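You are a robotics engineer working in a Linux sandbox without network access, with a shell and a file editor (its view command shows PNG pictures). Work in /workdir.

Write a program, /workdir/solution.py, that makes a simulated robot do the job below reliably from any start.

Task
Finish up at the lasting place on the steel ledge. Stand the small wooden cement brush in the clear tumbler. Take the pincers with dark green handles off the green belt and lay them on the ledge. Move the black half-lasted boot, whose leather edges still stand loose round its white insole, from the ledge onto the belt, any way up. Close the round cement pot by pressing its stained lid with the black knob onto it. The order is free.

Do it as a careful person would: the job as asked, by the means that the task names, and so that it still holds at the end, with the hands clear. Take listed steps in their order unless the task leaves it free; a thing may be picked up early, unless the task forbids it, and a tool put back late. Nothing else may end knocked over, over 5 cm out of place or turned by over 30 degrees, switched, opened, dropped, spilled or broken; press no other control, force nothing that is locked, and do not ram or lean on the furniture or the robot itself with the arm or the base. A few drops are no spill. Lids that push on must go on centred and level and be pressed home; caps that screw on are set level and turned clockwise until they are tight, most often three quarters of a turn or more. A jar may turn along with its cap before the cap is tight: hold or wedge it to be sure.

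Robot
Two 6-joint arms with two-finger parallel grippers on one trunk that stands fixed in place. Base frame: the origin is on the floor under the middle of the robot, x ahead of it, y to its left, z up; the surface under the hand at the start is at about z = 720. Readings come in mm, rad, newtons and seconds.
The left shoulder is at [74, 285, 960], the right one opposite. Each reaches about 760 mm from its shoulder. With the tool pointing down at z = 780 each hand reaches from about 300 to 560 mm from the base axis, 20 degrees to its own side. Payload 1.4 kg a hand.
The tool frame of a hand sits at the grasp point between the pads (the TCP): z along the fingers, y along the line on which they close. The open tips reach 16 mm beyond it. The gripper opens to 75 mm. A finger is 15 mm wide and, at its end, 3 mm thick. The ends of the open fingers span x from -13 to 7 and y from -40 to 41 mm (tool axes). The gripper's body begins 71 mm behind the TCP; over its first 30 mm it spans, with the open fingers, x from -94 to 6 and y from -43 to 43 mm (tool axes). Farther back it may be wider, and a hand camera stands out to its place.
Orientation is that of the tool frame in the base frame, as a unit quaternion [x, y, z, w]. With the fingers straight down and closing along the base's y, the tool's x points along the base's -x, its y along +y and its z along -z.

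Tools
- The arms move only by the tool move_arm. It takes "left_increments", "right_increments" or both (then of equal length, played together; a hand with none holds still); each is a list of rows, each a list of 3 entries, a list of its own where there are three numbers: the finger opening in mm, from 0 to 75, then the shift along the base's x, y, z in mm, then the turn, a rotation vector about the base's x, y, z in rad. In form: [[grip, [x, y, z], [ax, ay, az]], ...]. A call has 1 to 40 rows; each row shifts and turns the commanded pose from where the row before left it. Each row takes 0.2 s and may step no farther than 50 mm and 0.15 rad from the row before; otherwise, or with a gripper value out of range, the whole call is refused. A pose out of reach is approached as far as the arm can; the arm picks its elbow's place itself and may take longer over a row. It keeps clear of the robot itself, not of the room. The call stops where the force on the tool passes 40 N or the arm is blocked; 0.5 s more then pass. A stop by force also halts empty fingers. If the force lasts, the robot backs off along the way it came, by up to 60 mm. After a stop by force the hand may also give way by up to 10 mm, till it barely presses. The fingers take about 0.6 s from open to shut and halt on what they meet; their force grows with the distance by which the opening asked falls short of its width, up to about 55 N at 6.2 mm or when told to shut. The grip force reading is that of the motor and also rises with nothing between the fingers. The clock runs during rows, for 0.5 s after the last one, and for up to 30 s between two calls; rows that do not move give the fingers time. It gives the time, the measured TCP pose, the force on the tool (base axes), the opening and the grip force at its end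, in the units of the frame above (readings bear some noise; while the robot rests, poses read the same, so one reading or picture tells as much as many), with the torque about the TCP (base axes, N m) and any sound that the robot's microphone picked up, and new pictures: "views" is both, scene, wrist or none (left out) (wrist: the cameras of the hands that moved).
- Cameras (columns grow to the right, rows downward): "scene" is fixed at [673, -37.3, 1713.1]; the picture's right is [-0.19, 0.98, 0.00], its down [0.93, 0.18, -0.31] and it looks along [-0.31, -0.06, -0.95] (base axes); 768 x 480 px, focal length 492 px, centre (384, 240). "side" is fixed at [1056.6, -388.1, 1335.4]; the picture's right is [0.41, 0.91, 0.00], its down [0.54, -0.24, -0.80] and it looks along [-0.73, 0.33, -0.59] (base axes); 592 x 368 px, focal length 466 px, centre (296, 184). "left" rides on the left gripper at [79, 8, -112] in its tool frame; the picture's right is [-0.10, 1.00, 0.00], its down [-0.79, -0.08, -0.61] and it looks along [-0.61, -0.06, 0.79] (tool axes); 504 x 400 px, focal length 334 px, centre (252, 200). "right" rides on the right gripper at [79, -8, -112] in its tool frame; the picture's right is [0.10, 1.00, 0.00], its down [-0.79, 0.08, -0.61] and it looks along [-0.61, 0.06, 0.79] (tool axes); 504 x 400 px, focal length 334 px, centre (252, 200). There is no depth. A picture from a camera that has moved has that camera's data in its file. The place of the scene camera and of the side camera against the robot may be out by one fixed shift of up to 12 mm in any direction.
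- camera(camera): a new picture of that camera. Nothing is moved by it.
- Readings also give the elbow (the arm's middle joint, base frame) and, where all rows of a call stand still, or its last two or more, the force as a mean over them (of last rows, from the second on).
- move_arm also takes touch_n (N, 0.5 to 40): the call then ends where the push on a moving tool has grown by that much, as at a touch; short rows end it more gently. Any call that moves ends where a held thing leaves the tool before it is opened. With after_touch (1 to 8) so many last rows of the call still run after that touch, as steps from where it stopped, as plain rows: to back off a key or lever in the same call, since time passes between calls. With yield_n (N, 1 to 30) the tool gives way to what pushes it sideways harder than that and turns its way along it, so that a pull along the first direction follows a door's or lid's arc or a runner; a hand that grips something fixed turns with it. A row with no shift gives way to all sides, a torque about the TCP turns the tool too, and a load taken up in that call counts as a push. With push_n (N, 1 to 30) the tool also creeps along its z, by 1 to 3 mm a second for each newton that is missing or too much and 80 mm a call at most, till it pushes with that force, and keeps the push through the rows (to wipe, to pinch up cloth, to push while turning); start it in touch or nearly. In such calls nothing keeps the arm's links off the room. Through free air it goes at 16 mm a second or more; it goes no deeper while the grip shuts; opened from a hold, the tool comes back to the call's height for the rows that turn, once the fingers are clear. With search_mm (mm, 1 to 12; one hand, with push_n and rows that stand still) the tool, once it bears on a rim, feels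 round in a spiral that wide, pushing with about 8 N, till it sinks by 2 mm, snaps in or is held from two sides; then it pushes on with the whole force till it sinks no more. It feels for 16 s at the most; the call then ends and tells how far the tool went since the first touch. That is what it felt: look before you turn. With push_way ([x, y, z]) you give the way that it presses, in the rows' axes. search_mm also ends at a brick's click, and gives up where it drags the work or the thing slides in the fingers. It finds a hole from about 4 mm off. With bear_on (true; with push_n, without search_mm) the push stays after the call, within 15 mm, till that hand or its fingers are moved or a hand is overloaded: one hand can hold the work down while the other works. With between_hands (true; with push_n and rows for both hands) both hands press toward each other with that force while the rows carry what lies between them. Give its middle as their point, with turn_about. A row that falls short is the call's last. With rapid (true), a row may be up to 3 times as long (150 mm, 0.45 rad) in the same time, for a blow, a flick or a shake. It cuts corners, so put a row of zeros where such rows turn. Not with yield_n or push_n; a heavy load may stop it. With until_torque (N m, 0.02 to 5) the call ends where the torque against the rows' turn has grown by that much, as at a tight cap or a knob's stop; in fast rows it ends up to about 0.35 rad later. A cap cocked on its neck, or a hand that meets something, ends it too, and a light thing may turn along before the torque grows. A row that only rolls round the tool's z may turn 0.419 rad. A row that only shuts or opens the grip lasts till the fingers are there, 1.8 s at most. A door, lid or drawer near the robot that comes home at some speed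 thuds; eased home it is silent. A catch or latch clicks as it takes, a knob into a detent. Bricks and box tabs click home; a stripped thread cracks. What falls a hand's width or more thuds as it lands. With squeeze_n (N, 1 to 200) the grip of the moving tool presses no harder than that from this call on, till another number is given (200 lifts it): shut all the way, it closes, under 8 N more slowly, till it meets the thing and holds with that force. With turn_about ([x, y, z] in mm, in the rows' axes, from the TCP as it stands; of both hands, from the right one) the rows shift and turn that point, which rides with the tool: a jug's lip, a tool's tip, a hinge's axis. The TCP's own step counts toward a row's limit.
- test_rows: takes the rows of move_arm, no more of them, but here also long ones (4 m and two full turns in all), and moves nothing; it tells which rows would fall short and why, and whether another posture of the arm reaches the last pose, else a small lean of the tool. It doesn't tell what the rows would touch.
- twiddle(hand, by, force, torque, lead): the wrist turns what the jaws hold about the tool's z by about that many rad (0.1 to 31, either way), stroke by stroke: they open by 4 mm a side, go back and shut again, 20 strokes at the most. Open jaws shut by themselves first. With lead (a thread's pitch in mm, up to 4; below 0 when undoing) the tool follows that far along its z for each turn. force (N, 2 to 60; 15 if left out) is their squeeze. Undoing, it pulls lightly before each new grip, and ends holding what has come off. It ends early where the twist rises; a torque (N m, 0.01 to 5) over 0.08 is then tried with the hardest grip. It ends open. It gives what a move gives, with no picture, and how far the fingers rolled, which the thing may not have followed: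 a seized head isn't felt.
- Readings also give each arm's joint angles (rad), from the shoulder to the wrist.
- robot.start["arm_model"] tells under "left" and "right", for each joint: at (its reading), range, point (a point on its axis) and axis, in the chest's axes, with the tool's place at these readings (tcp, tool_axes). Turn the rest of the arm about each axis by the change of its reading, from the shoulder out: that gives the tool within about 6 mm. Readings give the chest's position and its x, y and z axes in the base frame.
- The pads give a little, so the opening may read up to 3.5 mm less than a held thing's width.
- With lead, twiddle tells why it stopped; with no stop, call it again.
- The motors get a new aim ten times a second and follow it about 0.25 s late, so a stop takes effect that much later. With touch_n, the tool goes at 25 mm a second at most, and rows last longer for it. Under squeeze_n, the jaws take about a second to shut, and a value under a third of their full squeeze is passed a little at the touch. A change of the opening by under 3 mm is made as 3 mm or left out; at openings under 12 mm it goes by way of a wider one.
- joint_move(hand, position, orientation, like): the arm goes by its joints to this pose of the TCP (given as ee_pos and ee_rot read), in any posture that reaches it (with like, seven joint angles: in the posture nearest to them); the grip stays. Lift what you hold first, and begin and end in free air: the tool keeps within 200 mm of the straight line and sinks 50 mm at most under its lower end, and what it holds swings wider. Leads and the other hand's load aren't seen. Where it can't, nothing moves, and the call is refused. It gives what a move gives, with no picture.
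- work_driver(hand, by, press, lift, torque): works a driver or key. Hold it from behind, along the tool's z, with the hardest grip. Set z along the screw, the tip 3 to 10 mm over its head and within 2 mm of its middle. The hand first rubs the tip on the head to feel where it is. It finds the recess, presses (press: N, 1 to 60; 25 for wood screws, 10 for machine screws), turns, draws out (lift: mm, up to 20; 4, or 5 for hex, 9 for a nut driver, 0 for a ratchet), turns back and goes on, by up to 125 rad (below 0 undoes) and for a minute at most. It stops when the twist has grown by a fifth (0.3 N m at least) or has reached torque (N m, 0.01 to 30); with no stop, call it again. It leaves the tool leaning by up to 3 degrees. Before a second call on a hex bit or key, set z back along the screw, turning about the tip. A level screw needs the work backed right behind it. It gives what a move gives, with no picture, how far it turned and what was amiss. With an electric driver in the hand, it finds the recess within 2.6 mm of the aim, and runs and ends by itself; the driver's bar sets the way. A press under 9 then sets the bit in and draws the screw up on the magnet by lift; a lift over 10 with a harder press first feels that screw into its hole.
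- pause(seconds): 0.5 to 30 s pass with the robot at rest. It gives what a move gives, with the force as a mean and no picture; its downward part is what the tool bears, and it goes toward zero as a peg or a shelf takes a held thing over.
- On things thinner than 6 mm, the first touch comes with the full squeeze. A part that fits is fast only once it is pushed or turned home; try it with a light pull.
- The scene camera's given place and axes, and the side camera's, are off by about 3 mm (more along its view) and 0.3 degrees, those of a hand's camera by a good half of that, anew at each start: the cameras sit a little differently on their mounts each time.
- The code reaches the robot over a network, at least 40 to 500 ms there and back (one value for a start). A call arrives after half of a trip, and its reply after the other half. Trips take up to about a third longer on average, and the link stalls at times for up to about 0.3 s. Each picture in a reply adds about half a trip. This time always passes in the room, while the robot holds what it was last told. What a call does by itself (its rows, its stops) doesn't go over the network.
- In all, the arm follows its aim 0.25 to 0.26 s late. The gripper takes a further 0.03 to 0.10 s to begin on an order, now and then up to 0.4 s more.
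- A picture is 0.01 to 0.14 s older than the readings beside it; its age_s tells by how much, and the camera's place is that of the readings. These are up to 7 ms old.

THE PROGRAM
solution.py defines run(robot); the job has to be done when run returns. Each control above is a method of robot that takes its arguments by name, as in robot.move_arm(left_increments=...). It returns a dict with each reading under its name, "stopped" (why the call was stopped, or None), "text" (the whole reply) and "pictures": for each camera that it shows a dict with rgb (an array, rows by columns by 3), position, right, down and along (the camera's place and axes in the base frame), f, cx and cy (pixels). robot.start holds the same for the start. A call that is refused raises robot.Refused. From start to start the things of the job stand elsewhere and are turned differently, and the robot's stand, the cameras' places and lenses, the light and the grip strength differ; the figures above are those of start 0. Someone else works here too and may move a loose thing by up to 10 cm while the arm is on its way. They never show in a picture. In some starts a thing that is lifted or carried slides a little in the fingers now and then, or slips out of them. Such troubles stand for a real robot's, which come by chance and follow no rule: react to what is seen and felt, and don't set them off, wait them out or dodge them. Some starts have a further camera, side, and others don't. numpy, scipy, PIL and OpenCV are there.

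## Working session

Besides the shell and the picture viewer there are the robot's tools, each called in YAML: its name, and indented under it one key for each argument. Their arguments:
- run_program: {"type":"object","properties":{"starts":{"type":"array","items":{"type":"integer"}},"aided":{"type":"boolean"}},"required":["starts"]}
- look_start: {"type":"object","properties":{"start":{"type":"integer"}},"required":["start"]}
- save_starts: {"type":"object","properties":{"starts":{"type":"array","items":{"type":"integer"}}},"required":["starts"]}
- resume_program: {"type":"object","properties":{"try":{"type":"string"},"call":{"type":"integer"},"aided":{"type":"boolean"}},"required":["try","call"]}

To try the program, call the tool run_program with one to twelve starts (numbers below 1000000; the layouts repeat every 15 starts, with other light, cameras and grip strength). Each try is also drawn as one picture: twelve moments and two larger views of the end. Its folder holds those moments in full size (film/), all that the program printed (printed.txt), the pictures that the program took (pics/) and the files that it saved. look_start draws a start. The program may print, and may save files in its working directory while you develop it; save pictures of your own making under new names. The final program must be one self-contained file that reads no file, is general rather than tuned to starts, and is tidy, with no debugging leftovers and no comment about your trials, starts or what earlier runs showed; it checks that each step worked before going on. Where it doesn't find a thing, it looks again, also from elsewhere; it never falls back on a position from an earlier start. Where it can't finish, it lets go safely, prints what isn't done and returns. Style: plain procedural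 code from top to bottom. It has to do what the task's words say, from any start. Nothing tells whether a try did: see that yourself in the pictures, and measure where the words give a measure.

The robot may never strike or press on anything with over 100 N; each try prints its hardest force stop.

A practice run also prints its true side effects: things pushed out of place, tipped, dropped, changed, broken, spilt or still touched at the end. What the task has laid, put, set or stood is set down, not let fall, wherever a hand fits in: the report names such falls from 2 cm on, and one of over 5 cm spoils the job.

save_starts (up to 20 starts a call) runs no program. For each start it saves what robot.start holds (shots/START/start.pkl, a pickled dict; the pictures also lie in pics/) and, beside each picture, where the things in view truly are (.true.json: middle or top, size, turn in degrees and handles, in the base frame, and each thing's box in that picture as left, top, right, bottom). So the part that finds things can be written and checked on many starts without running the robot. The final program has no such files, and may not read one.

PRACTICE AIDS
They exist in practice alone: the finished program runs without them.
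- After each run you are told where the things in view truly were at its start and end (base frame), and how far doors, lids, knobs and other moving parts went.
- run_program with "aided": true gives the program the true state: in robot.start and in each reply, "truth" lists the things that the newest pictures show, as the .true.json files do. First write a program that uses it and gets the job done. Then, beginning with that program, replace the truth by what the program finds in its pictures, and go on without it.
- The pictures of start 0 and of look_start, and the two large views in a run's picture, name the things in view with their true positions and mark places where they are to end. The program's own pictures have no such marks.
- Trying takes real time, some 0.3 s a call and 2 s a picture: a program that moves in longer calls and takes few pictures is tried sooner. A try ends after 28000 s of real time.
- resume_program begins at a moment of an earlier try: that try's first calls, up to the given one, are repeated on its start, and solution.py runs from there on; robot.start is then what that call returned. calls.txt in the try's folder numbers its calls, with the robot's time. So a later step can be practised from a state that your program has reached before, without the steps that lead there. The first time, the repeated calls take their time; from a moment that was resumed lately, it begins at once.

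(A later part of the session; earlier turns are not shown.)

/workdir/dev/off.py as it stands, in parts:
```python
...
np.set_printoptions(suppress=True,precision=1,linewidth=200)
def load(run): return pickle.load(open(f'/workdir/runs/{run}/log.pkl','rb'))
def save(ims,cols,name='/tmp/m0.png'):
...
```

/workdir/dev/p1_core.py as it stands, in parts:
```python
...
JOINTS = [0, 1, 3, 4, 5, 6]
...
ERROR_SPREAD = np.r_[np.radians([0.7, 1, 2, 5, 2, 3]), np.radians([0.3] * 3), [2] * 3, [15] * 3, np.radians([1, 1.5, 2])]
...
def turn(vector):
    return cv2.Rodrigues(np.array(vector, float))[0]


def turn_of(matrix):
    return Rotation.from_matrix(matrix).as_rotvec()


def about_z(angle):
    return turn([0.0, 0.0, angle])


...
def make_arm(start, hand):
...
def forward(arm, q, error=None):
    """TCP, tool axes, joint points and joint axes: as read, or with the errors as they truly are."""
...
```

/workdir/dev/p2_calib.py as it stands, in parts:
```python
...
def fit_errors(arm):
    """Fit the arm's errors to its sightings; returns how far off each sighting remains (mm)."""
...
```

```bash
cd /workdir/dev && cat > t8.py <<'E'
from off import *
R=pickle.load(open('/tmp/wide.pkl','rb'))
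S0=ERROR_SPREAD.copy()
def fit(arm,obs,ex,n,S):
    N=len(S)
    def m(x):
        out=[x[:N],x[N:]*0.3]
        for o in obs:
            p,Rm=ex(arm,o['q'],x[:N]*S,x[N:]);out+=[o['p']-p,cv2.Rodrigues(o['rot']@Rm.T)[0].ravel()*250]
        return np.concatenate(out)
    f=least_squares(m,np.zeros(N+n),loss='soft_l1',f_scale=2);r=f.fun[N+n:].reshape(-1,6)
    return np.sqrt((r**2).mean(0)),np.linalg.norm(r[:,:3],axis=1).max(),f.x[:N]*S,f.x[N:]
def base(a,q,e,x): return forward(a,q,e)[:2]
def gear(a,q,e,x): return forward(a,q+(q-[0,.6,1.5,.8,1.57,0])*x*.01,e)[:2]
def scale(a,q,e,x):
    p,R=forward(a,q,e)[:2];return p+(p-[500,-200,716])*x[0]*.01,R
def st(a,q,e,x):
    p,R=forward(a,q,e)[:2];T=turn(np.radians([x[1],x[2],x[3]])*.3);return T@(p-[500,-200,716])*(1+x[0]*.01)+[500,-200,716],T@R
def stg(a,q,e,x):
    return st(a,q+(q-[0,.6,1.5,.8,1.57,0])*x[4:]*.01,e,x[:4])
def links(a,q,e,x):
    p,R,J,_=forward(a,q,e);return p+x[0]*.01*(J[2]-J[1])+x[1]*.01*(J[3]-J[2]),R
W=S0.copy();W[:6]=np.radians(5);W[15:]=np.radians(4);W[6:9]=np.radians(1);W[12:15]=30
np.set_printoptions(precision=1)
for s,arm,obs in R:
    print(s)
    for S,tag in((S0,'n'),(W,'W')):
      for ex,n in ((base,0),(scale,1),(st,4),(gear,6),(stg,10),(links,2)):
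        r,mx,e,x=fit(arm,obs,ex,n,S);print(' ',tag,ex.__name__,r,round(mx,1),np.degrees(e[:9]),e[9:15],np.degrees(e[15:]),x)
E
time python t8.py
```

```text
3
  n base [1.9 1.3 1.2 0.8 0.5 1.1] 9.8 [-0.  -1.4  1.2 -5.9  0.8 -3.2  0.1 -0.2 -0. ] [  0.4   0.1  -1.2 -12.9   5.1   2.7] [ 0.9 -0.3  0.2] []
  n scale [1.9 1.3 1.2 0.8 0.5 1.1] 9.7 [-0.  -1.4  1.2 -5.9  0.8 -3.2  0.1 -0.2 -0. ] [  0.4   0.2  -1.2 -12.9   5.1   2.7] [ 0.9 -0.2  0.2] [0.]
  n st [1.9 1.3 1.2 0.8 0.6 1.1] 9.8 [ 0.1 -1.1  1.2 -5.9  0.7 -3.2  0.1 -0.2 -0. ] [  0.4   0.1  -1.3 -11.7   4.1   4.4] [ 0.9 -0.2  0.2] [ 0.1 -0.2 -0.9 -0.2]
  n gear [1.9 1.3 1.1 0.8 0.5 1. ] 9.5 [ 0.   0.1  0.1 -5.7  0.8 -3.2  0.1 -0.2 -0. ] [  0.4   0.1  -0.8 -13.3   5.1   2.8] [-0.6  1.1 -0.5] [-0.5  1.5 -0.1 -0.3 -0.7 -0. ]
  n stg [1.6 1.2 1.2 0.6 0.5 1. ] 8.7 [ 0.1  0.5  0.8 -6.   0.7 -3.2  0.1 -0.2 -0. ] [-0.3  0.1 -2.5 -8.2  5.4  3.6] [-0.8  1.3 -1.9] [ 1.6 -0.3 -2.1 -0.2 -1.2  0.3 -1.6 -1.6 -1.3 -0. ]
  n links [1.8 1.3 1.  0.8 0.6 1.1] 9.3 [ 0.  -1.   0.9 -5.5  0.8 -3.2  0.1 -0.2 -0. ] [  0.4   0.1  -2.1 -11.7   4.8  -2.1] [ 0.6 -0.5  0.6] [ 0.8 -1.3]
  W base [1.9 1.3 1.2 0.8 0.6 1.1] 9.7 [-0.  -1.6  1.4 -5.9  0.8 -3.1  0.1 -0.2 -0.1] [  0.4   0.1  -1.3 -12.6   5.    2.2] [ 1.  -0.5  0.4] []
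  W scale [1.9 1.3 1.2 0.8 0.6 1.1] 9.7 [-0.  -1.6  1.4 -5.9  0.8 -3.1  0.1 -0.2 -0.1] [  0.4   0.1  -1.3 -12.5   5.1   2.2] [ 1.  -0.5  0.4] [0.]
  W st [1.9 1.3 1.2 0.8 0.6 1.1] 9.8 [ 0.1 -1.4  1.4 -5.8  0.7 -3.1  0.1 -0.2 -0.1] [  0.4   0.1  -1.4 -11.6   4.2   3.7] [ 1.  -0.5  0.4] [ 0.1 -0.2 -0.8 -0.2]
  W gear [1.8 1.3 1.1 0.8 0.5 1. ] 9.3 [-0.   0.9 -0.6 -5.7  0.8 -3.2  0.1 -0.2 -0.1] [  0.5  -0.   -0.5 -13.5   5.1   3.4] [-1.3  2.2 -1.4] [-0.5  2.2 -0.1 -0.5 -0.7 -0. ]
  W stg [1.5 1.3 1.1 0.6 0.5 1. ] 8.2 [ 0.1  1.7 -0.2 -6.   0.7 -3.1  0.1 -0.2 -0.1] [-0.3 -0.  -2.3 -8.   5.6  4.4] [-1.9  3.1 -3.9] [ 1.8 -0.3 -2.3 -0.2 -1.3  1.3 -1.8 -2.2 -1.4 -0. ]
  W links [1.8 1.3 1.  0.8 0.5 1.1] 9.3 [ 0.  -1.2  1.1 -5.5  0.8 -3.1  0.1 -0.2 -0.1] [  0.4   0.   -2.1 -11.5   4.8  -2.5] [ 0.8 -0.8  0.8] [ 0.8 -1.2]
0
  n base [0.7 1.2 1.1 0.9 0.7 0.7] 4.0 [-0.4 -0.8  1.5 -0.7 -0.5 -2.6 -0.  -0.1 -0. ] [-1.1 -0.6  0.4  8.1 -0.1  2.3] [ 0.4 -0.9  1.9] []
  n scale [0.6 1.2 1.1 0.9 0.7 0.7] 4.1 [-0.4 -0.8  1.4 -0.7 -0.5 -2.6 -0.  -0.1 -0. ] [-1.2 -0.6  0.4  8.2  0.1  2.1] [ 0.4 -0.8  1.8] [0.1]
  n st [0.6 1.2 1.1 0.7 0.7 0.6] 4.1 [-0.2 -0.1  1.3 -0.7 -0.6 -2.5 -0.  -0.1 -0. ] [-1.2 -0.6  0.2 11.3 -2.5  6. ] [ 0.4 -0.8  1.8] [ 0.2 -0.6 -2.2 -0.8]
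  n gear [0.6 1.2 1.1 0.9 0.7 0.6] 3.8 [-0.4 -0.1  0.7 -0.6 -0.5 -2.6  0.  -0.1 -0. ] [-1.1 -0.6  0.6  7.5 -0.1  2.4] [-0.1 -0.2  1.5] [-0.3  0.8  0.3  0.1 -0.1 -0.1]
  n stg [0.5 1.1 1.1 0.6 0.7 0.6] 3.9 [-0.2  0.6  0.9 -0.7 -0.7 -2.5  0.  -0.  -0. ] [-1.4 -0.7  0.5 12.4 -2.1  7.6] [-0.  -0.2  1.3] [ 0.7 -0.6 -3.2 -0.8 -0.5  0.2 -0.3 -0.4 -1.  -0.1]
  n links [0.5 1.2 1.1 0.9 0.7 0.7] 3.6 [-0.4 -0.6  1.3 -0.5 -0.5 -2.6  0.  -0.1 -0. ] [-1.2 -0.6  0.1  8.5 -0.2 -0.5] [ 0.3 -1.   1.9] [ 0.6 -0.6]
  W base [0.7 1.2 1.1 0.9 0.7 0.7] 4.0 [-0.4 -1.   1.7 -0.7 -0.5 -2.6 -0.  -0.1  0. ] [-1.1 -0.6  0.4  8.4 -0.   1.9] [ 0.5 -1.2  2.2] []
  W scale [0.6 1.2 1.1 0.9 0.7 0.7] 4.1 [-0.4 -1.   1.7 -0.7 -0.5 -2.6 -0.  -0.1  0. ] [-1.2 -0.6  0.4  8.4  0.1  1.6] [ 0.5 -1.1  2.1] [0.1]
  W st [0.6 1.2 1.1 0.7 0.7 0.6] 4.1 [-0.4 -0.2  1.5 -0.7 -0.6 -2.6 -0.  -0.1  0. ] [-1.2 -0.6  0.2 11.  -0.8  5.7] [ 0.5 -1.   2. ] [ 0.2 -0.6 -2.2  0. ]
  W gear [0.6 1.2 1.1 0.9 0.7 0.6] 3.8 [-0.4 -0.3  1.  -0.7 -0.5 -2.6  0.  -0.1  0. ] [-1.1 -0.6  0.6  7.6 -0.   2.5] [ 0.  -0.6  2.3] [-0.3  0.7  0.3  0.3 -0.1 -0.1]
  W stg [0.5 1.1 1.1 0.6 0.7 0.6] 3.9 [-0.4  0.8  1.  -0.8 -0.7 -2.6  0.  -0.   0. ] [-1.4 -0.6  0.6 12.1 -0.4  8.4] [-0.2 -0.3  1.9] [ 0.6 -0.6 -3.4  0.  -0.5  0.3 -0.3 -0.2 -1.1 -0.1]
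  W links [0.5 1.2 1.1 0.9 0.7 0.7] 3.5 [-0.4 -0.8  1.5 -0.5 -0.5 -2.6  0.  -0.1  0. ] [-1.2 -0.6  0.1  8.7 -0.1 -0.9] [ 0.4 -1.3  2.2] [ 0.6 -0.6]
22
  n base [1.4 1.4 0.9 0.7 0.6 0.7] 8.7 [ 0.  -0.8  0.3  3.1 -0.8  1.8  0.  -0.  -0. ] [ 0.4  1.3  0.9 21.5 -8.9 -3.3] [ 0.5 -0.   0.7] []
  n scale [1.3 1.3 0.9 0.7 0.6 0.7] 8.2 [ 0.  -0.7  0.4  3.2 -0.8  1.8  0.  -0.  -0. ] [ 0.7  1.3  0.8 21.1 -9.6 -2.6] [ 0.5 -0.4  1. ] [-0.6]
  n st [1.3 1.2 0.8 0.5 0.6 0.7] 8.1 [-0.1 -0.   0.3  3.2 -0.8  1.8  0.  -0.  -0. ] [ 0.6  1.3  0.7 23.4 -8.5  1.6] [ 0.5 -0.4  1. ] [-0.5 -0.  -2.2  0.5]
  n gear [1.3 1.2 0.8 0.7 0.5 0.7] 8.2 [ 0.   0.3 -0.2  3.1 -0.8  1.8  0.  -0.  -0. ] [ 0.4  1.3  0.2 21.2 -8.9 -3.9] [-0.5  0.4  0.9] [-0.7  0.7 -0.3 -0.1 -0.1 -0.1]
  n stg [1.3 1.2 0.8 0.4 0.5 0.7] 7.9 [-0.1  1.1 -0.3  3.1 -0.8  1.8  0.  -0.  -0. ] [ 0.5  1.3  1.3 23.9 -8.3  3.8] [-0.3  0.4  1.4] [-0.4 -0.  -2.9  0.6 -0.5  0.8  0.1  0.2 -0.9 -0. ]
  n links [1.3 1.2 0.8 0.7 0.6 0.7] 8.1 [ 0.  -0.6  0.3  3.3 -0.8  1.8  0.  -0.  -0. ] [ 0.4  1.3 -0.8 24.4 -9.  -6. ] [ 0.4 -0.6  1.3] [-0.2 -1.3]
  W base [1.4 1.4 0.9 0.7 0.6 0.7] 8.8 [ 0.  -1.   0.4  3.1 -0.8  1.9  0.  -0.  -0.1] [ 0.4  1.2  0.9 21.6 -8.9 -3.6] [ 0.6 -0.2  0.9] []
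  W scale [1.3 1.2 0.9 0.7 0.6 0.7] 8.2 [ 0.  -0.8  0.5  3.2 -0.8  1.9  0.  -0.  -0.1] [ 0.7  1.2  0.7 21.3 -9.6 -2.9] [ 0.6 -0.6  1.2] [-0.6]
  W st [1.3 1.2 0.8 0.5 0.6 0.7] 8.2 [-0.1 -0.1  0.4  3.2 -0.8  1.9  0.  -0.  -0.1] [ 0.6  1.2  0.7 23.6 -8.9  1.5] [ 0.5 -0.5  1.1] [-0.5 -0.  -2.2  0.4]
  W gear [1.3 1.2 0.8 0.7 0.5 0.7] 8.1 [ 0.   0.7 -0.5  3.1 -0.8  1.9  0.  -0.  -0.1] [ 0.4  1.2  0.3 21.1 -8.9 -3.6] [-0.9  0.9  0.8] [-0.7  1.  -0.3 -0.1 -0.1 -0.1]
  W stg [1.2 1.2 0.8 0.4 0.5 0.7] 7.7 [-0.1  1.7 -0.7  3.1 -0.8  1.9  0.  -0.  -0.1] [ 0.6  1.2  1.5 24.  -8.7  4.8] [-0.8  0.9  1.3] [-0.4  0.  -3.1  0.4 -0.4  1.3  0.2  0.2 -1.  -0. ]
  W links [1.3 1.2 0.8 0.7 0.6 0.7] 8.1 [ 0.  -0.7  0.5  3.4 -0.8  1.9  0.  -0.  -0.1] [ 0.4  1.2 -0.8 24.6 -9.  -6.4] [ 0.4 -0.8  1.5] [-0.3 -1.3]
real	1m0.844s
user	1m0.953s
sys	0m0.044s
```

```bash
cd /workdir/dev && cat > t9.py <<'E'
from off import *
R=pickle.load(open('/tmp/wide.pkl','rb'))
for s,arm,obs in R:
    arm['sightings']=[(o['q'],o['p'],o['rot']) for o in obs];fit_errors(arm)
    print(s)
    for o in sorted(obs,key=lambda o:o['q'][2])[:9]+sorted(obs,key=lambda o:o['q'][2])[12::8]:
        p,rot=forward(arm,o['q'],arm['error'])[:2];pr,rr=forward(arm,o['q'])[:2]
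        print(np.degrees(o['q']).round(),o['p'].round(),'vs read',o['p']-pr,np.degrees(turn_of(rr.T@o['rot'])),'res',(o['p']-p),np.degrees(turn_of(o['rot']@rot.T)),'%.2f %d'%(o['cc'],o['n']))
E
python t9.py
```

```text
3
[-7. 48. 44. 78. 90.  4.] [ 531. -353.  942.] vs read [15.2  0.9 -1.6] [ 0.5 -5.3 -3.9] res [ 8.   3.1 -4.7] [0.1 0.1 0.7] 0.68 21858
[  6.  54.  51.  76.  90. -84.] [ 555. -290.  870.] vs read [15.6  8.1  0.5] [ 5.3  0.2 -3.8] res [ 5.3  3.7 -3.2] [-0.1  0.1  0.6] 0.70 16297
[  4.  42.  64.  52.  91. -84.] [ 602. -310.  929.] vs read [ 7.8  3.1 10.4] [ 5.5  0.  -3.1] res [ 0.6 -0.3 -1.8] [ 0.2 -0.2  0. ] 0.70 35577
[ 15.  58.  65.  26.  91. -85.] [ 659. -191.  820.] vs read [ 5.7  5.6 14.8] [ 5.2  0.2 -3.2] res [ 1.5 -1.  -0. ] [-0.   0.   0.1] 0.70 22166
[  1.  43.  65.  71.  72. -45.] [ 495. -269.  893.] vs read [11.   2.6 -0.2] [ 4.5 -3.  -5.1] res [ 1.6  1.7 -1.1] [-0.2 -0.1  0.2] 0.59 33391
[-3. 43. 66. 57. 89.  3.] [ 535. -322.  894.] vs read [8.6 0.2 4.4] [ 0.5 -5.3 -3.6] res [ 1.9  1.  -0.4] [0.1 0.2 0.4] 0.66 24121
[ -2.  47.  68.  50. 108.   9.] [ 546. -356.  858.] vs read [8.  1.5 5. ] [-0.4 -5.1 -2. ] res [ 2.7  1.  -1. ] [0.6 0.1 0.5] 0.69 9877
[-1. 41. 70. 57. 87. 89.] [ 554. -250.  896.] vs read [2.8 3.1 5.5] [-5.5 -1.1 -3.9] res [-1.3  0.4 -1. ] [ 0.  -0.4  0.4] 0.69 15369
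[ 9. 50. 72. 34. 86. 90.] [ 604. -151.  846.] vs read [ 2.3  4.8 11.2] [-4.9 -1.3 -3.5] res [ 0.1 -0.6  1.4] [-0.1  0.1 -0.2] 0.69 20229
[-13.  46.  74.  57.  89.   3.] [ 478. -394.  832.] vs read [ 6.9 -3.7  1. ] [ 0.5 -5.4 -3.6] res [ 1.6  0.2 -0.2] [0.2 0.1 0.3] 0.74 10466
[  9.  42.  83.  49. 106.  51.] [ 489. -239.  825.] vs read [4.8 3.8 4.4] [-3.3 -4.  -1.5] res [-0.5 -1.   0.4] [ 0.2  0.  -0.2] 0.68 15765
[ 8. 32. 97. 37. 86. 88.] [ 496. -183.  858.] vs read [2.7 3.6 8.6] [-5.3 -1.5 -3.4] res [-0.5 -1.5  0.4] [-0.1 -0.1 -0.2] 0.68 20483
[ -1.  21. 105.  43.  87.  43.] [ 428. -264.  877.] vs read [4.4 1.8 5.5] [-3.  -4.7 -3.5] res [-0.2  0.9  0.7] [0.1 0.1 0. ] 0.64 22896
0
[10. 60. 36. 76. 89. 89.] [ 581. -166.  895.] vs read [ 6.3 -3.9  1.6] [ 0.   0.3 -2.2] res [-0.3  0.2  0.9] [-0.1  0.1 -0. ] 0.86 27321
[-3. 56. 46. 77. 91.  3.] [ 521. -323.  872.] vs read [ 8.8 -1.7 -2.2] [-0.1 -0.7 -2.1] res [-0.   2.9 -2.8] [-0.4 -0.5 -0.1] 0.68 22942
[-8. 53. 48. 74. 73. -4.] [ 534. -327.  896.] vs read [ 9.2 -6.7 -0.4] [-0.5 -0.6 -2.2] res [ 0.2 -2.2 -0.8] [ 0.1 -0.2 -0.1] 0.64 28518
[-18.  53.  54.  69.  73.  -3.] [ 514. -398.  864.] vs read [ 8.7 -4.5 -0.7] [-0.6 -0.6 -2.2] res [ 0.7 -0.1 -1. ] [ 0.1 -0.2 -0.1] 0.72 25908
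[-7. 40. 58. 67. 91.  3.] [ 524. -360.  948.] vs read [ 8.1 -3.5  0.3] [-0.4 -0.4 -2.2] res [ 0.1  1.2 -0.9] [-0.  -0.2 -0. ] 0.78 34110
[-17.  53.  60.  35.  67.  85.] [ 660. -374.  901.] vs read [ 5.3 -3.1  0.6] [ 0.   0.3 -2.3] res [0.9 0.3 0.9] [0.1 0.1 0.2] 0.83 19089
[-0. 42. 65. 75. 74. -4.] [ 469. -259.  911.] vs read [ 8.6 -1.7 -0.6] [ 0.  -0.8 -2.4] res [-0.7  2.1 -0.8] [-0.4 -0.4  0. ] 0.64 23281
[  7.  46.  65.  65.  91. -84.] [ 547. -292.  877.] vs read [9.8 1.1 1.4] [-0.1 -0.3 -2.4] res [-0.1  2.1  0.8] [-0.2  0.2  0.2] 0.69 17627
[-3. 37. 75. 48. 90.  3.] [ 536. -326.  896.] vs read [ 8.5 -5.2 -0. ] [-0.5 -0.3 -2.3] res [ 0.7 -0.5 -1.3] [ 0.1 -0.2  0.1] 0.76 31122
[ -1.  41.  78.  41. 109.   8.] [ 543. -360.  863.] vs read [ 7.5 -3.7  2.1] [-0.7  0.2 -2.4] res [0.6 1.1 0.4] [0.3 0.1 0.2] 0.84 28145
[12. 41. 85. 37. 89. 45.] [ 514. -182.  825.] vs read [ 6.5 -7.3  0.2] [-0.3 -0.  -2.3] res [-0.2 -2.1 -0.7] [-0.1 -0.2  0.1] 0.80 20383
[ 13.  31.  98.  38.  91. -38.] [ 469. -241.  834.] vs read [ 9.8 -2.4  0.4] [ 0.  -0.2 -1.9] res [ 0.7  0.3 -0.9] [-0.3 -0.1 -0.3] 0.60 17422
[-25.   7. 110.  55.  72.  -7.] [ 347. -381.  930.] vs read [ 6.5 -3.9  0.9] [-0.8 -0.5 -2.3] res [-0.8 -1.   0.4] [ 0.4 -0.1  0.2] 0.67 43594
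22
[ 20.  70.  29.  78.  91. -42.] [ 537. -170.  827.] vs read [ -3.1 -10.7  -5.5] [-2.7  2.2  1.4] res [-8.3 -0.2 -2.8] [-0.3  0.2  0.3] 0.61 11249
[11. 53. 48. 68. 90. 86.] [ 578. -164.  892.] vs read [ 9.6 -9.5 -5.3] [3.2 0.7 1.8] res [-0.2 -1.2 -0.5] [-0.2 -0.1 -0.1] 0.77 32916
[-2. 51. 55. 70. 91. -1.] [ 517. -323.  875.] vs read [ 7.  -2.2 -1.7] [-0.8  3.1  1.5] res [-0.2  1.1  0. ] [ 0.  -0.1  0.2] 0.72 28953
[-8. 47. 58. 65. 73. -8.] [ 528. -327.  893.] vs read [ 6.8 -4.1 -1.4] [-1.1  2.8  2.8] res [-0.7 -2.3  0.2] [ 0.  -0.  -0.1] 0.65 40536
[-18.  48.  64.  62.  74.  -7.] [ 508. -395.  864.] vs read [ 8.4  1.6 -0.9] [-1.2  2.9  2.5] res [-0.6  1.2 -0.2] [ 0.1 -0.1  0.1] 0.71 35995
[-17.  49.  69.  26.  68.  81.] [ 657. -372.  881.] vs read [13.  -1.5 -7.5] [3.4 1.5 3.1] res [-0.2  1.8  0.1] [0.3 0.3 0.2] 0.77 23123
[  7.  43.  70.  60.  92. -87.] [ 543. -294.  871.] vs read [ 4.  -7.3 -6.9] [-3.  -0.7  1.5] res [-0.7  1.6 -1.4] [ 0.1 -0.2  0.2] 0.66 16431
[ 0. 38. 70. 69. 74. -8.] [ 469. -261.  909.] vs read [ 7.1 -2.6 -1.5] [-0.8  2.6  2.2] res [ 0.3  1.3 -1.7] [-0.3 -0.4  0.3] 0.58 29325
[ 17.  51.  79.  12.  95. -87.] [ 656. -193.  820.] vs read [  8.6 -13.  -12.9] [-3.4 -0.5  1.5] res [ 0.3 -2.2  1.4] [-0.1  0.  -0.1] 0.69 21565
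[ -0.  38.  82.  37. 110.   4.] [ 542. -360.  862.] vs read [ 7.9 -2.3 -6.5] [-0.8  3.1  0.5] res [-0.3  2.   1. ] [ 0.3 -0.   0.3] 0.74 35237
[13. 38. 89. 33. 90. 42.] [ 513. -182.  823.] vs read [  8.6 -10.   -5.5] [1.6 2.7 1.7] res [ 0.6 -2.8 -0.6] [-0.1 -0.2  0.1] 0.72 28580
[ 15.  29. 100.  35.  92. -41.] [ 471. -240.  835.] vs read [ 6.  -9.7 -5.5] [-2.4  1.9  1.8] res [ 1.1 -0.8  0.1] [-0.1 -0.1 -0.2] 0.62 19743
[  1.  13. 113.  34.  89.  40.] [ 431. -267.  881.] vs read [ 8.9 -3.7 -4.8] [1.4 2.9 1.7] res [ 0.4  0.8 -0.1] [0.1 0.  0.2] 0.70 43288
```

```bash
cd /workdir/dev && cat > t10.py <<'E'
from off import *
L=load('014_start3');arm=make_arm(L[0][2],'right')
print(arm['points'],arm['axes'].round(2),arm['tcp'],np.degrees(arm['range']),sep='\n')
rows=[]
for n,k,r in L:
    if 'right_ee_pos' in r:
        q=np.array(r['right_joint angles'])[JOINTS];p,R,J,_=forward(arm,q)
        rows.append(np.r_[np.degrees(q),p-r['right_ee_pos'],J[2]-r['right_elbow']])
rows=np.array(rows);rows=rows[np.argsort(rows[:,2])]
print(rows[::25])
D=pickle.load(open('/tmp/sight2.pkl','rb'))
for run,(a,n0,sh) in D.items():
    print(run,sh)
    for q,p,R in sorted(a['sightings'],key=lambda s:s[0][2])[:7]:
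        pr,rr=forward(a,q)[:2];print('  ',np.degrees(q).round(),p-pr,np.degrees(turn_of(R@rr.T)))
E
python t10.py
```

```text
[[  60.  -300.1  919.3]
 [  80.  -299.5  960.2]
 [  93.3 -299.1 1223.9]
 [ 344.3 -291.7 1199.9]
 [ 382.8 -290.6 1125.4]
 [ 342.9 -291.8 1090.6]]
[[ 0.  0.  1.]
 [-0.  1.  0.]
 [-0.  1.  0.]
 [-0.  1.  0.]
 [-1. -0.  0.]
 [-0.  0. -1.]]
[ 297.2 -292.   960.2]
[[-148.  173.]
 [ -88.  118.]
 [   2.  175.]
 [ -88.   88.]
 [   2.  178.]
 [-118.  118.]]
[[  19.4   76.9   20.4   82.9  105.5 -102.8    0.4    0.1    0.3    0.5    0.3    0.1]
 [ -12.6   56.3   52.2   71.3   89.1    3.     0.6    0.1    0.4    0.1   -0.4    0.5]
 [  56.7   35.    68.9   70.1   87.9    1.1   -0.2   -0.    -0.2   -0.     0.5    0.6]
 [ -13.3   49.7   78.6   51.6   88.8    3.1   -0.5    0.3    0.3    0.5    0.     0.1]
 [  -0.5   34.7   88.3   20.    88.9    2.3   -0.1   -0.3   -0.1    0.5   -0.4    0. ]
 [ -16.2   16.9  111.8   51.5   88.7    2.9    0.3   -0.4    0.5   -0.1   -0.1   -0.2]
 [ -15.8   21.7  118.5   39.1   89.3    3.1   -0.1   -0.5    0.3    0.3   -0.2    0.5]
 [ -12.9   16.4  125.7   34.    95.1    5.6   -0.2    0.1    0.1    0.1   -0.1    0.3]
 [ -16.4   15.3  127.8   27.8   88.3    2.4   -0.1    0.1    0.     0.3   -0.2   -0.1]
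 [ -16.7    1.2  132.    28.3   87.7    2.7   -0.6    0.2    0.1    0.6   -0.4   -0. ]
 [ -16.7    8.2  138.6   14.    87.4    2.6    0.2    0.3    0.3    0.1    0.5    0.6]
 [ -19.9    7.3  146.9   -2.9   81.1    1.6    0.4   -0.4    0.7    0.4   -0.4    0. ]]
014_start0 [ 7.8 -3.5]
   [-17.  56.  56.  63.  92.  29.] [ 5.4 -6.7  1.4] [ 0.9 -0.3  2.3]
   [18. 54. 63. 41. 93. 10.] [10.  -4.6  0.9] [-1.   0.2  2.1]
   [-31.  60.  64.  73.  64.  58.] [ 4.2 -3.7 -1.5] [ 0.4 -2.9  1.6]
   [-12.  49.  65.  60.  90.   3.] [ 7.4 -6.6  1.1] [ 0.5 -0.2  2.1]
   [-12.  55.  69.  51.  90.   3.] [ 7.3 -6.   1.3] [ 0.6 -0.2  2.3]
   [-4. 24. 86. 64. 90. -1.] [ 7.3 -4.3  2. ] [ 0.5 -0.3  2.2]
   [-3. 24. 88. 54. 89. -3.] [ 7.3 -5.4  0.5] [-0.  -0.4  2.2]
014_start1 [-1.2 -0.5]
   [ 23.  60.  50.  57. 100.  35.] [0.2 0.3 0.4] [ 0.7 -1.  -2.2]
   [-25.  61.  58.  79.  69.  61.] [ 1.  -3.7 -1.6] [-1.2  0.2 -1.7]
   [-12.  50.  63.  63.  90.  -2.] [ 0.2 -2.5 -0.2] [-0.2 -1.1 -2.4]
   [-12.  50.  64.  62.  90.  -2.] [-0.4 -2.8  0. ] [-0.2 -1.1 -2.4]
   [-12.  55.  68.  52.  90.  -2.] [ 0.5 -2.9 -0.9] [-0.2 -1.2 -2.3]
   [-4. 25. 84. 67. 89. -6.] [ 0.5 -0.4 -2.3] [-0.1 -1.4 -2.1]
   [-3. 22. 90. 53. 89. -3.] [ 0.5 -2.6 -0.8] [ 0.3 -1.3 -2.1]
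014_start2 [-4.6  8.5]
   [-13.  49.  65.  59.  88.   2.] [-9.4  8.4 -0.9] [-1.6  0.1  3. ]
   [-13.  55.  68.  51.  89.   2.] [-8.3  7.2 -0.7] [-1.1  0.4  3.2]
   [-6. 25. 85. 64. 88. -2.] [-8.1  6.4  0.3] [-1.3  0.2  3.4]
   [-3. 21. 91. 53. 89. -3.] [-8.8  5.4  0.8] [-1.8  0.3  2.9]
   [23. 22. 98. 46. 85. 50.] [-8.6  3.6 -5. ] [-2.4 -0.9  3. ]
   [  0.  33.  99.  22.  89. -66.] [-5.4  8.1  1.8] [-2.1  0.1  2.4]
   [  6.  19. 104.  41.  89. -13.] [-7.2  5.2 -0.1] [-2.2 -0.1  2.7]
014_start3 [ 7.3 -0.5]
   [  20.   77.   21.   83.  105. -103.] [23.7 16.7 -2.2] [ 0.6 -3.3  4.2]
   [  19.   76.   23.   82.  106. -103.] [21.8 16.9 -2.7] [ 0.5 -3.4  4.1]
   [-13.  56.  52.  71.  89.   3.] [12.7 -3.6 -3.2] [-2.1 -4.9  3.6]
   [-30.  63.  57.  81.  62.  60.] [ 3.8 -4.1 -9.5] [-3.1 -6.   3.9]
   [-13.  59.  61.  60.  89.   3.] [11.3 -2.8 -3. ] [-1.8 -4.9  3.9]
   [-2. 34. 70. 76. 89.  2.] [ 5.8 -1.1 -0.3] [-1.1 -5.7  3.2]
   [-13.  43.  76.  61.  89.   3.] [ 5.6 -5.4 -1.2] [-2.1 -5.4  3.1]
```

```bash
cd /workdir/dev && cat > t11.py <<'E'
from off import *
R=pickle.load(open('/tmp/wide.pkl','rb'));D=pickle.load(open('/tmp/sight2.pkl','rb'))
sets=[(s,arm,[(o['q'],o['p'],o['rot']) for o in obs]) for s,arm,obs in R if s!=0]+[('14_3',D['014_start3'][0],D['014_start3'][0]['sightings'])]
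S0=ERROR_SPREAD.copy()
def fit(arm,obs,ex,n,S):
    N=len(S)
    def m(x):
        out=[x[:N],x[N:]*0.1]
        for q,ps,Rs in obs:
            p,Rm=ex(arm,q,x[:N]*S,x[N:]);out+=[ps-p,cv2.Rodrigues(Rs@Rm.T)[0].ravel()*250]
        return np.concatenate(out)
    f=least_squares(m,np.zeros(N+n),loss='soft_l1',f_scale=3,ftol=1e-4);r=f.fun[N+n:].reshape(-1,6)
    return np.sqrt((r**2).mean(0)),np.linalg.norm(r[:,:3],axis=1).max(),f.x[:N]*S,f.x[N:]
def base(a,q,e,x): return forward(a,q,e)[:2]
def dls(lam,w):
    def f(a,q,e,x):
        p,R,P,A=forward(a,q);J=np.c_[np.cross(A,p-P),w*A].T
        v=about_z(q[0])@[x[0]*5,0,x[1]*5]
        return forward(a,q+np.linalg.solve(J.T@J+lam**2*np.eye(6),J.T@np.r_[v,0,0,0]),e)[:2]
    f.__name__=f'dls{lam}_{w}';return f
def lin(a,q,e,x):
    d=np.zeros(6);d[1:4]=x.reshape(3,3)@(q[1:4]-[.6,1.5,.8])*.02;return forward(a,q+d,e)[:2]
def sinm(a,q,e,x):
    d=np.zeros(6);d[1:4]=np.radians(x[:3]*np.sin(q[1:4])+x[3:6]*np.cos(q[1:4])+x[6:9]*np.sin(2*q[1:4])+x[9:]*np.cos(2*q[1:4]));return forward(a,q+d,e)[:2]
def emp(a,q,e,x):
    p,R=forward(a,q,e)[:2];return p+about_z(q[0])@[x[0],0,x[1]]*5*np.exp(-(q[2]-.5)/.45),R
for s,arm,obs in sets:
    print(s)
    for ex,n in ((base,0),(dls(30,300),2),(dls(60,300),2),(dls(100,1000),2),(lin,9),(sinm,12),(emp,2)):
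        r,mx,e,x=fit(arm,obs,ex,n,S0);print(' ',ex.__name__,r,round(mx,1),np.degrees(e[:6]),e[9:15],np.degrees(e[15:]),x)
E
time python t11.py
```

```text
3
  base [1.8 1.3 1.2 0.8 0.5 1.1] 9.5 [ 0.  -1.4  1.3 -6.   0.8 -3.2] [  0.4   0.1  -1.2 -12.7   4.9   3.1] [ 0.9 -0.2  0.2] []
  dls30_300 [1.8 1.3 1.2 0.8 0.6 1.1] 9.3 [ 0.  -1.2  0.8 -5.8  0.8 -3.2] [  0.4   0.1  -1.3 -12.2   4.9  21.7] [ 0.7 -0.   0.2] [-0.2 -4.1]
  dls60_300 [1.7 1.3 1.3 0.8 0.6 1.1] 9.2 [ 0.  -1.   0.3 -5.7  0.8 -3.2] [  0.4   0.1  -1.1 -11.9   4.9  12.4] [0.6 0.1 0.2] [-0.8 -2.4]
  dls100_1000 [1.6 1.3 1.3 0.8 0.6 1.1] 9.3 [ 0.  -0.6  0.1 -5.7  0.8 -3.2] [  0.4   0.1  -0.8 -11.8   4.9   5.7] [ 0.6  0.3 -0. ] [-1.2 -0.8]
  lin [1.5 1.4 0.8 0.8 0.5 1.1] 7.2 [ 0.  -0.5  0.  -4.8  0.8 -3.2] [  0.3   0.1  -2.5 -10.4   4.9  -5.3] [-0.9  1.2 -0.1] [-0.5 -1.5 -0.3  1.8  0.9  0.4 -0.4  0.7 -0.2]
  sinm [1.7 1.3 1.  0.8 0.6 1.1] 8.2 [ 0.  -0.   1.3 -5.6  0.8 -3.2] [  0.4   0.1  -1.4 -11.9   4.9   2. ] [-0.6  1.  -0.3] [ 0.4 -0.9 -2.8 -0.3  1.2  1.6  0.1 -0.6  0.7 -0.2 -0.2 -1.6]
  emp [1.2 1.4 0.7 0.8 0.6 1.1] 5.3 [ 0.  -1.4  0.4 -5.1  0.8 -3.2] [  0.3   0.2  -1.1 -14.3   4.7   0.5] [0.6 0.1 0.1] [ 2.7 -2.6]
22
  base [1.3 1.4 0.9 0.7 0.6 0.7] 8.6 [ 0.  -0.8  0.3  3.2 -0.8  1.8] [ 0.3  1.3  0.9 21.4 -9.  -3.4] [ 0.5 -0.1  0.7] []
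  dls30_300 [1.3 1.3 0.9 0.7 0.6 0.7] 8.1 [ 0.  -0.  -0.4  3.3 -0.8  1.8] [  0.3   1.3  -0.1  24.   -9.1 -19.1] [0.2 0.  0.5] [-0.8  3.2]
  dls60_300 [1.4 1.3 0.9 0.7 0.5 0.7] 8.7 [ 0.   0.2 -0.5  3.1 -0.8  1.8] [  0.4   1.3   0.1  23.4  -9.  -11.3] [0.1 0.2 0.6] [-0.9  1.8]
  dls100_1000 [1.3 1.3 0.9 0.7 0.6 0.7] 8.4 [ 0.  -0.4  0.3  2.8 -0.8  1.8] [ 0.4  1.3  0.  22.4 -8.9 -9.9] [ 0.5 -0.   0.6] [-0.2  2. ]
  lin [1.4 1.3 0.8 0.7 0.6 0.7] 8.3 [ 0.   0.1  0.6  3.3 -0.8  1.8] [ 0.4  1.3  0.5 22.5 -8.9 -4.7] [-0.6 -0.1 -0.1] [ 0.  -0.4 -0.1  0.2 -0.2 -0.1 -0.7 -0.4 -0.4]
  sinm [1.1 1.4 0.7 0.7 0.6 0.7] 6.2 [ 0.  -0.1  1.9  1.2 -0.8  1.8] [ 0.4  1.4  0.7 22.  -9.  -3.9] [0.2 0.4 0.1] [-0.3 -2.2  0.5 -1.   1.4  2.8  0.3 -0.6 -0.3  0.4 -0.3 -0.6]
  emp [0.7 1.3 0.8 0.7 0.6 0.7] 3.6 [ 0.  -0.9  0.8  2.8 -0.8  1.8] [ 0.4  1.3 -0.3 24.  -8.9 -2.9] [ 0.4 -0.   0.8] [-1.8 -0.8]
14_3
  base [3.4 1.5 2.1 0.8 0.9 2.1] 6.1 [-0.1 -4.2  4.3 -7.1  0.7 -3.5] [ 2.5 -2.7 -8.9 -3.7  8.2 -2.3] [ 2.9 -2.2  1. ] []
  dls30_300 [1.7 1.4 1.4 0.8 0.9 2.2] 3.5 [-0.2 -4.3  3.9 -7.   0.8 -3.6] [  1.1  -1.6  -4.1  -5.3   8.3 100.5] [ 2.2 -0.4 -1.3] [  3.2 -21.1]
  dls60_300 [2.2 1.5 1.6 0.9 0.9 2.7] 4.5 [-0.1 -5.6  2.8 -5.7  0.7 -3.5] [ 1.7 -1.7 -5.5 -4.2  7.3 60. ] [ 2.9 -1.4 -0.4] [  0.  -15.8]
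  dls100_1000 [2.  1.8 2.  0.8 0.8 2.2] 5.1 [-0.1 -2.2 -1.6 -4.3  0.7 -3.5] [ 1.  -1.5 -1.2 -3.1  6.9 28.6] [ 1.7  1.4 -1.8] [-4.5 -8.6]
  lin [2.1 1.6 1.  0.8 0.7 2.1] 4.3 [-0.4 -1.   2.8 -7.   0.7 -3.8] [ 1.9 -2.3 -5.5 -4.2 10.7  1.7] [-0.4  0.5 -0.1] [ 3.  -1.2 -0.8 -2.7  2.1  1.1  0.3 -1.  -0.4]
  sinm [1.6 1.9 1.3 0.8 1.  2.1] 3.9 [-0.2 -0.1 -0.4 -1.8  0.8 -3.6] [ 1.5 -2.1 -4.3 -2.5  8.4 -3.8] [0.3 1.7 3.6] [ 5.1  1.  -3.8 -7.   0.7 -5.4 -0.9 -0.3  1.7  2.9 -1.7 -0.1]
  emp [1.3 1.1 1.  0.8 1.1 2.1] 4.3 [ 0.2 -2.9  1.7 -4.7  0.9 -3.2] [ -0.    0.8  -1.  -12.1   3.3  -3.5] [ 1.5 -1.4  0.1] [ 2.8 -1.3]
real	0m27.869s
user	0m29.779s
sys	0m0.059s
```

```bash
cd /workdir/dev && cat > t12.py <<'E'
from off import *
R=pickle.load(open('/tmp/wide.pkl','rb'))
S0=ERROR_SPREAD.copy()
def fit(arm,obs,ex,n,S):
    N=len(S)
    def m(x):
        out=[x[:N],x[N:]*0.1]
        for q,ps,Rs,d in obs:
            p,Rm=ex(arm,q,x[:N]*S,x[N:],d);out+=[ps-p,cv2.Rodrigues(Rs@Rm.T)[0].ravel()*250]
        return np.concatenate(out)
    f=least_squares(m,np.zeros(N+n),loss='soft_l1',f_scale=3,ftol=1e-4);r=f.fun[N+n:].reshape(-1,6)
    return np.sqrt((r**2).mean(0)),np.linalg.norm(r[:,:3],axis=1).max(),f.x[:N]*S,f.x[N:]
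def emp(a,q,e,x,d):
    p,R=forward(a,q,e)[:2];return p+about_z(q[0])@[x[0],0,x[1]]*5*np.exp(-(q[2]-.5)/.45),R
def back(a,q,e,x,d): return emp(a,q+np.radians(x[2:]*.1)*np.sign(d),e,x,d)
def lead(a,q,e,x,d): return emp(a,q+np.radians(x[2:]*.1)*np.clip(d*10,-1,1),e,x,d)
for s,arm,obs in R:
    V=pickle.load(open(f'/workdir/runs/016_start{s}/cal.pkl','rb'))[2];Q=np.array([q for v,q in V]);dq=np.diff(Q,axis=0,prepend=Q[:1])
    O=[(o['q'],o['p'],o['rot'],dq[np.abs(Q-o['q']).sum(1).argmin()]) for o in obs]
    print(s)
    for ex,n in ((emp,2),(back,8),(lead,8)):
        r,mx,e,x=fit(arm,O,ex,n,S0);print(' ',ex.__name__,r,round(mx,1),np.degrees(e[:6]),e[9:15],np.degrees(e[15:]),x)
E
time python t12.py
```

```text
3
  emp [1.2 1.4 0.7 0.8 0.6 1.1] 5.3 [ 0.  -1.4  0.4 -5.1  0.8 -3.2] [  0.3   0.2  -1.1 -14.3   4.7   0.5] [0.6 0.1 0.1] [ 2.7 -2.6]
  back [1.  1.  0.8 0.7 0.6 0.7] 4.0 [ 0.  -0.9 -0.2 -4.9  0.8 -3.2] [  0.2  -0.   -0.9 -16.5   4.9   0.5] [ 0.4  0.3 -0.1] [ 3.5 -2.4 -1.7 -0.4 -0.7 -0.4 -0.8 -0.3]
  lead [1.  1.  0.8 0.7 0.6 0.8] 3.8 [ 0.1 -0.9 -0.2 -4.8  0.8 -3.2] [  0.1  -0.1  -1.2 -16.7   4.5  -0.1] [ 0.4  0.2 -0.4] [ 3.6 -2.4 -2.1 -0.4 -0.7 -0.6 -1.1 -0.2]
0
  emp [0.6 1.2 1.1 0.9 0.7 0.7] 3.6 [-0.4 -0.8  1.3 -0.5 -0.5 -2.6] [-1.1 -0.6  0.4  8.  -0.   1.8] [ 0.4 -0.9  1.9] [ 0.2 -0.5]
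  back [0.6 0.8 1.1 0.9 0.7 0.5] 3.0 [-0.4 -0.4  0.8 -0.4 -0.5 -2.6] [-1.3 -0.7  0.4  6.3  0.2  1.8] [ 0.3 -0.9  1.8] [ 0.5 -0.2 -1.3  0.3  0.5  0.  -0.4 -0.4]
  lead [0.6 0.8 1.1 0.9 0.7 0.5] 3.0 [-0.4 -0.4  0.8 -0.3 -0.5 -2.6] [-1.3 -0.7  0.1  6.3 -0.1  1.4] [ 0.3 -0.9  1.7] [ 0.5 -0.2 -1.4  0.3  0.5  0.1 -0.5 -0.5]
22
  emp [0.7 1.3 0.8 0.7 0.6 0.7] 3.6 [ 0.  -0.9  0.8  2.8 -0.8  1.8] [ 0.4  1.3 -0.3 24.  -8.9 -2.9] [ 0.4 -0.   0.8] [-1.8 -0.8]
  back [0.7 0.8 0.7 0.7 0.6 0.5] 4.3 [ 0.  -0.6  0.5  3.  -0.8  1.8] [ 0.2  1.3 -0.5 22.3 -9.  -3.3] [ 0.4 -0.2  0.4] [-1.4 -0.6 -1.5 -0.3  0.1 -0.2 -0.1 -0.4]
  lead [0.8 0.9 0.7 0.7 0.6 0.5] 4.4 [ 0.1 -0.5  0.4  3.  -0.8  1.8] [ 0.3  1.3 -0.8 22.4 -9.1 -3.6] [ 0.3 -0.1  0.4] [-1.4 -0.6 -1.6 -0.2  0.2 -0.1 -0.2 -0.5]
real	0m12.192s
user	0m12.284s
sys	0m0.064s
```

```bash
cd /workdir/dev && cat > t13.py <<'E'
from off import *
import re,collections
C=collections.Counter();ex={}
for d in sorted(glob.glob('/workdir/runs/01[1-5]_*')):
    try: L=pickle.load(open(d+'/log.pkl','rb'))
    except Exception: continue
    for i,(n,k,r) in enumerate(L[1:],1):
        for l in r['text'].split('\n'):
            if re.match(r'(left|right)_\w+( angles)?:|time:|chest',l): continue
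            key=re.sub(r'-?\d+\.?\d*','#',l)[:110];C[key]+=1;ex.setdefault(key,(d[-11:],i,l[:330]))
for k,c in C.most_common(30): print(c,ex[k])
E
python t13.py
```

```text
1071 ('/011_start0', 2, "right joints allow a turn about the tool's z of: [2.269, -2.094]")
577 ('/011_start0', 3, 'taken')
307 ('/011_start0', 7, 'left_mean force: [1.17, 1.96, 0.22]')
307 ('/011_start0', 7, 'right_mean force: [-4.68, 0.12, -1.13]')
6 ('/011_start0', 1, "left joints allow a turn about the tool's z of: [2.094, -2.269]")
5 ('/013_start0', 69, 'heard: snap')
3 ('/013_start0', 164, 'stopped in row 7 (right hand): the held thing left the tool; the commanded pose is now the measured one')
```

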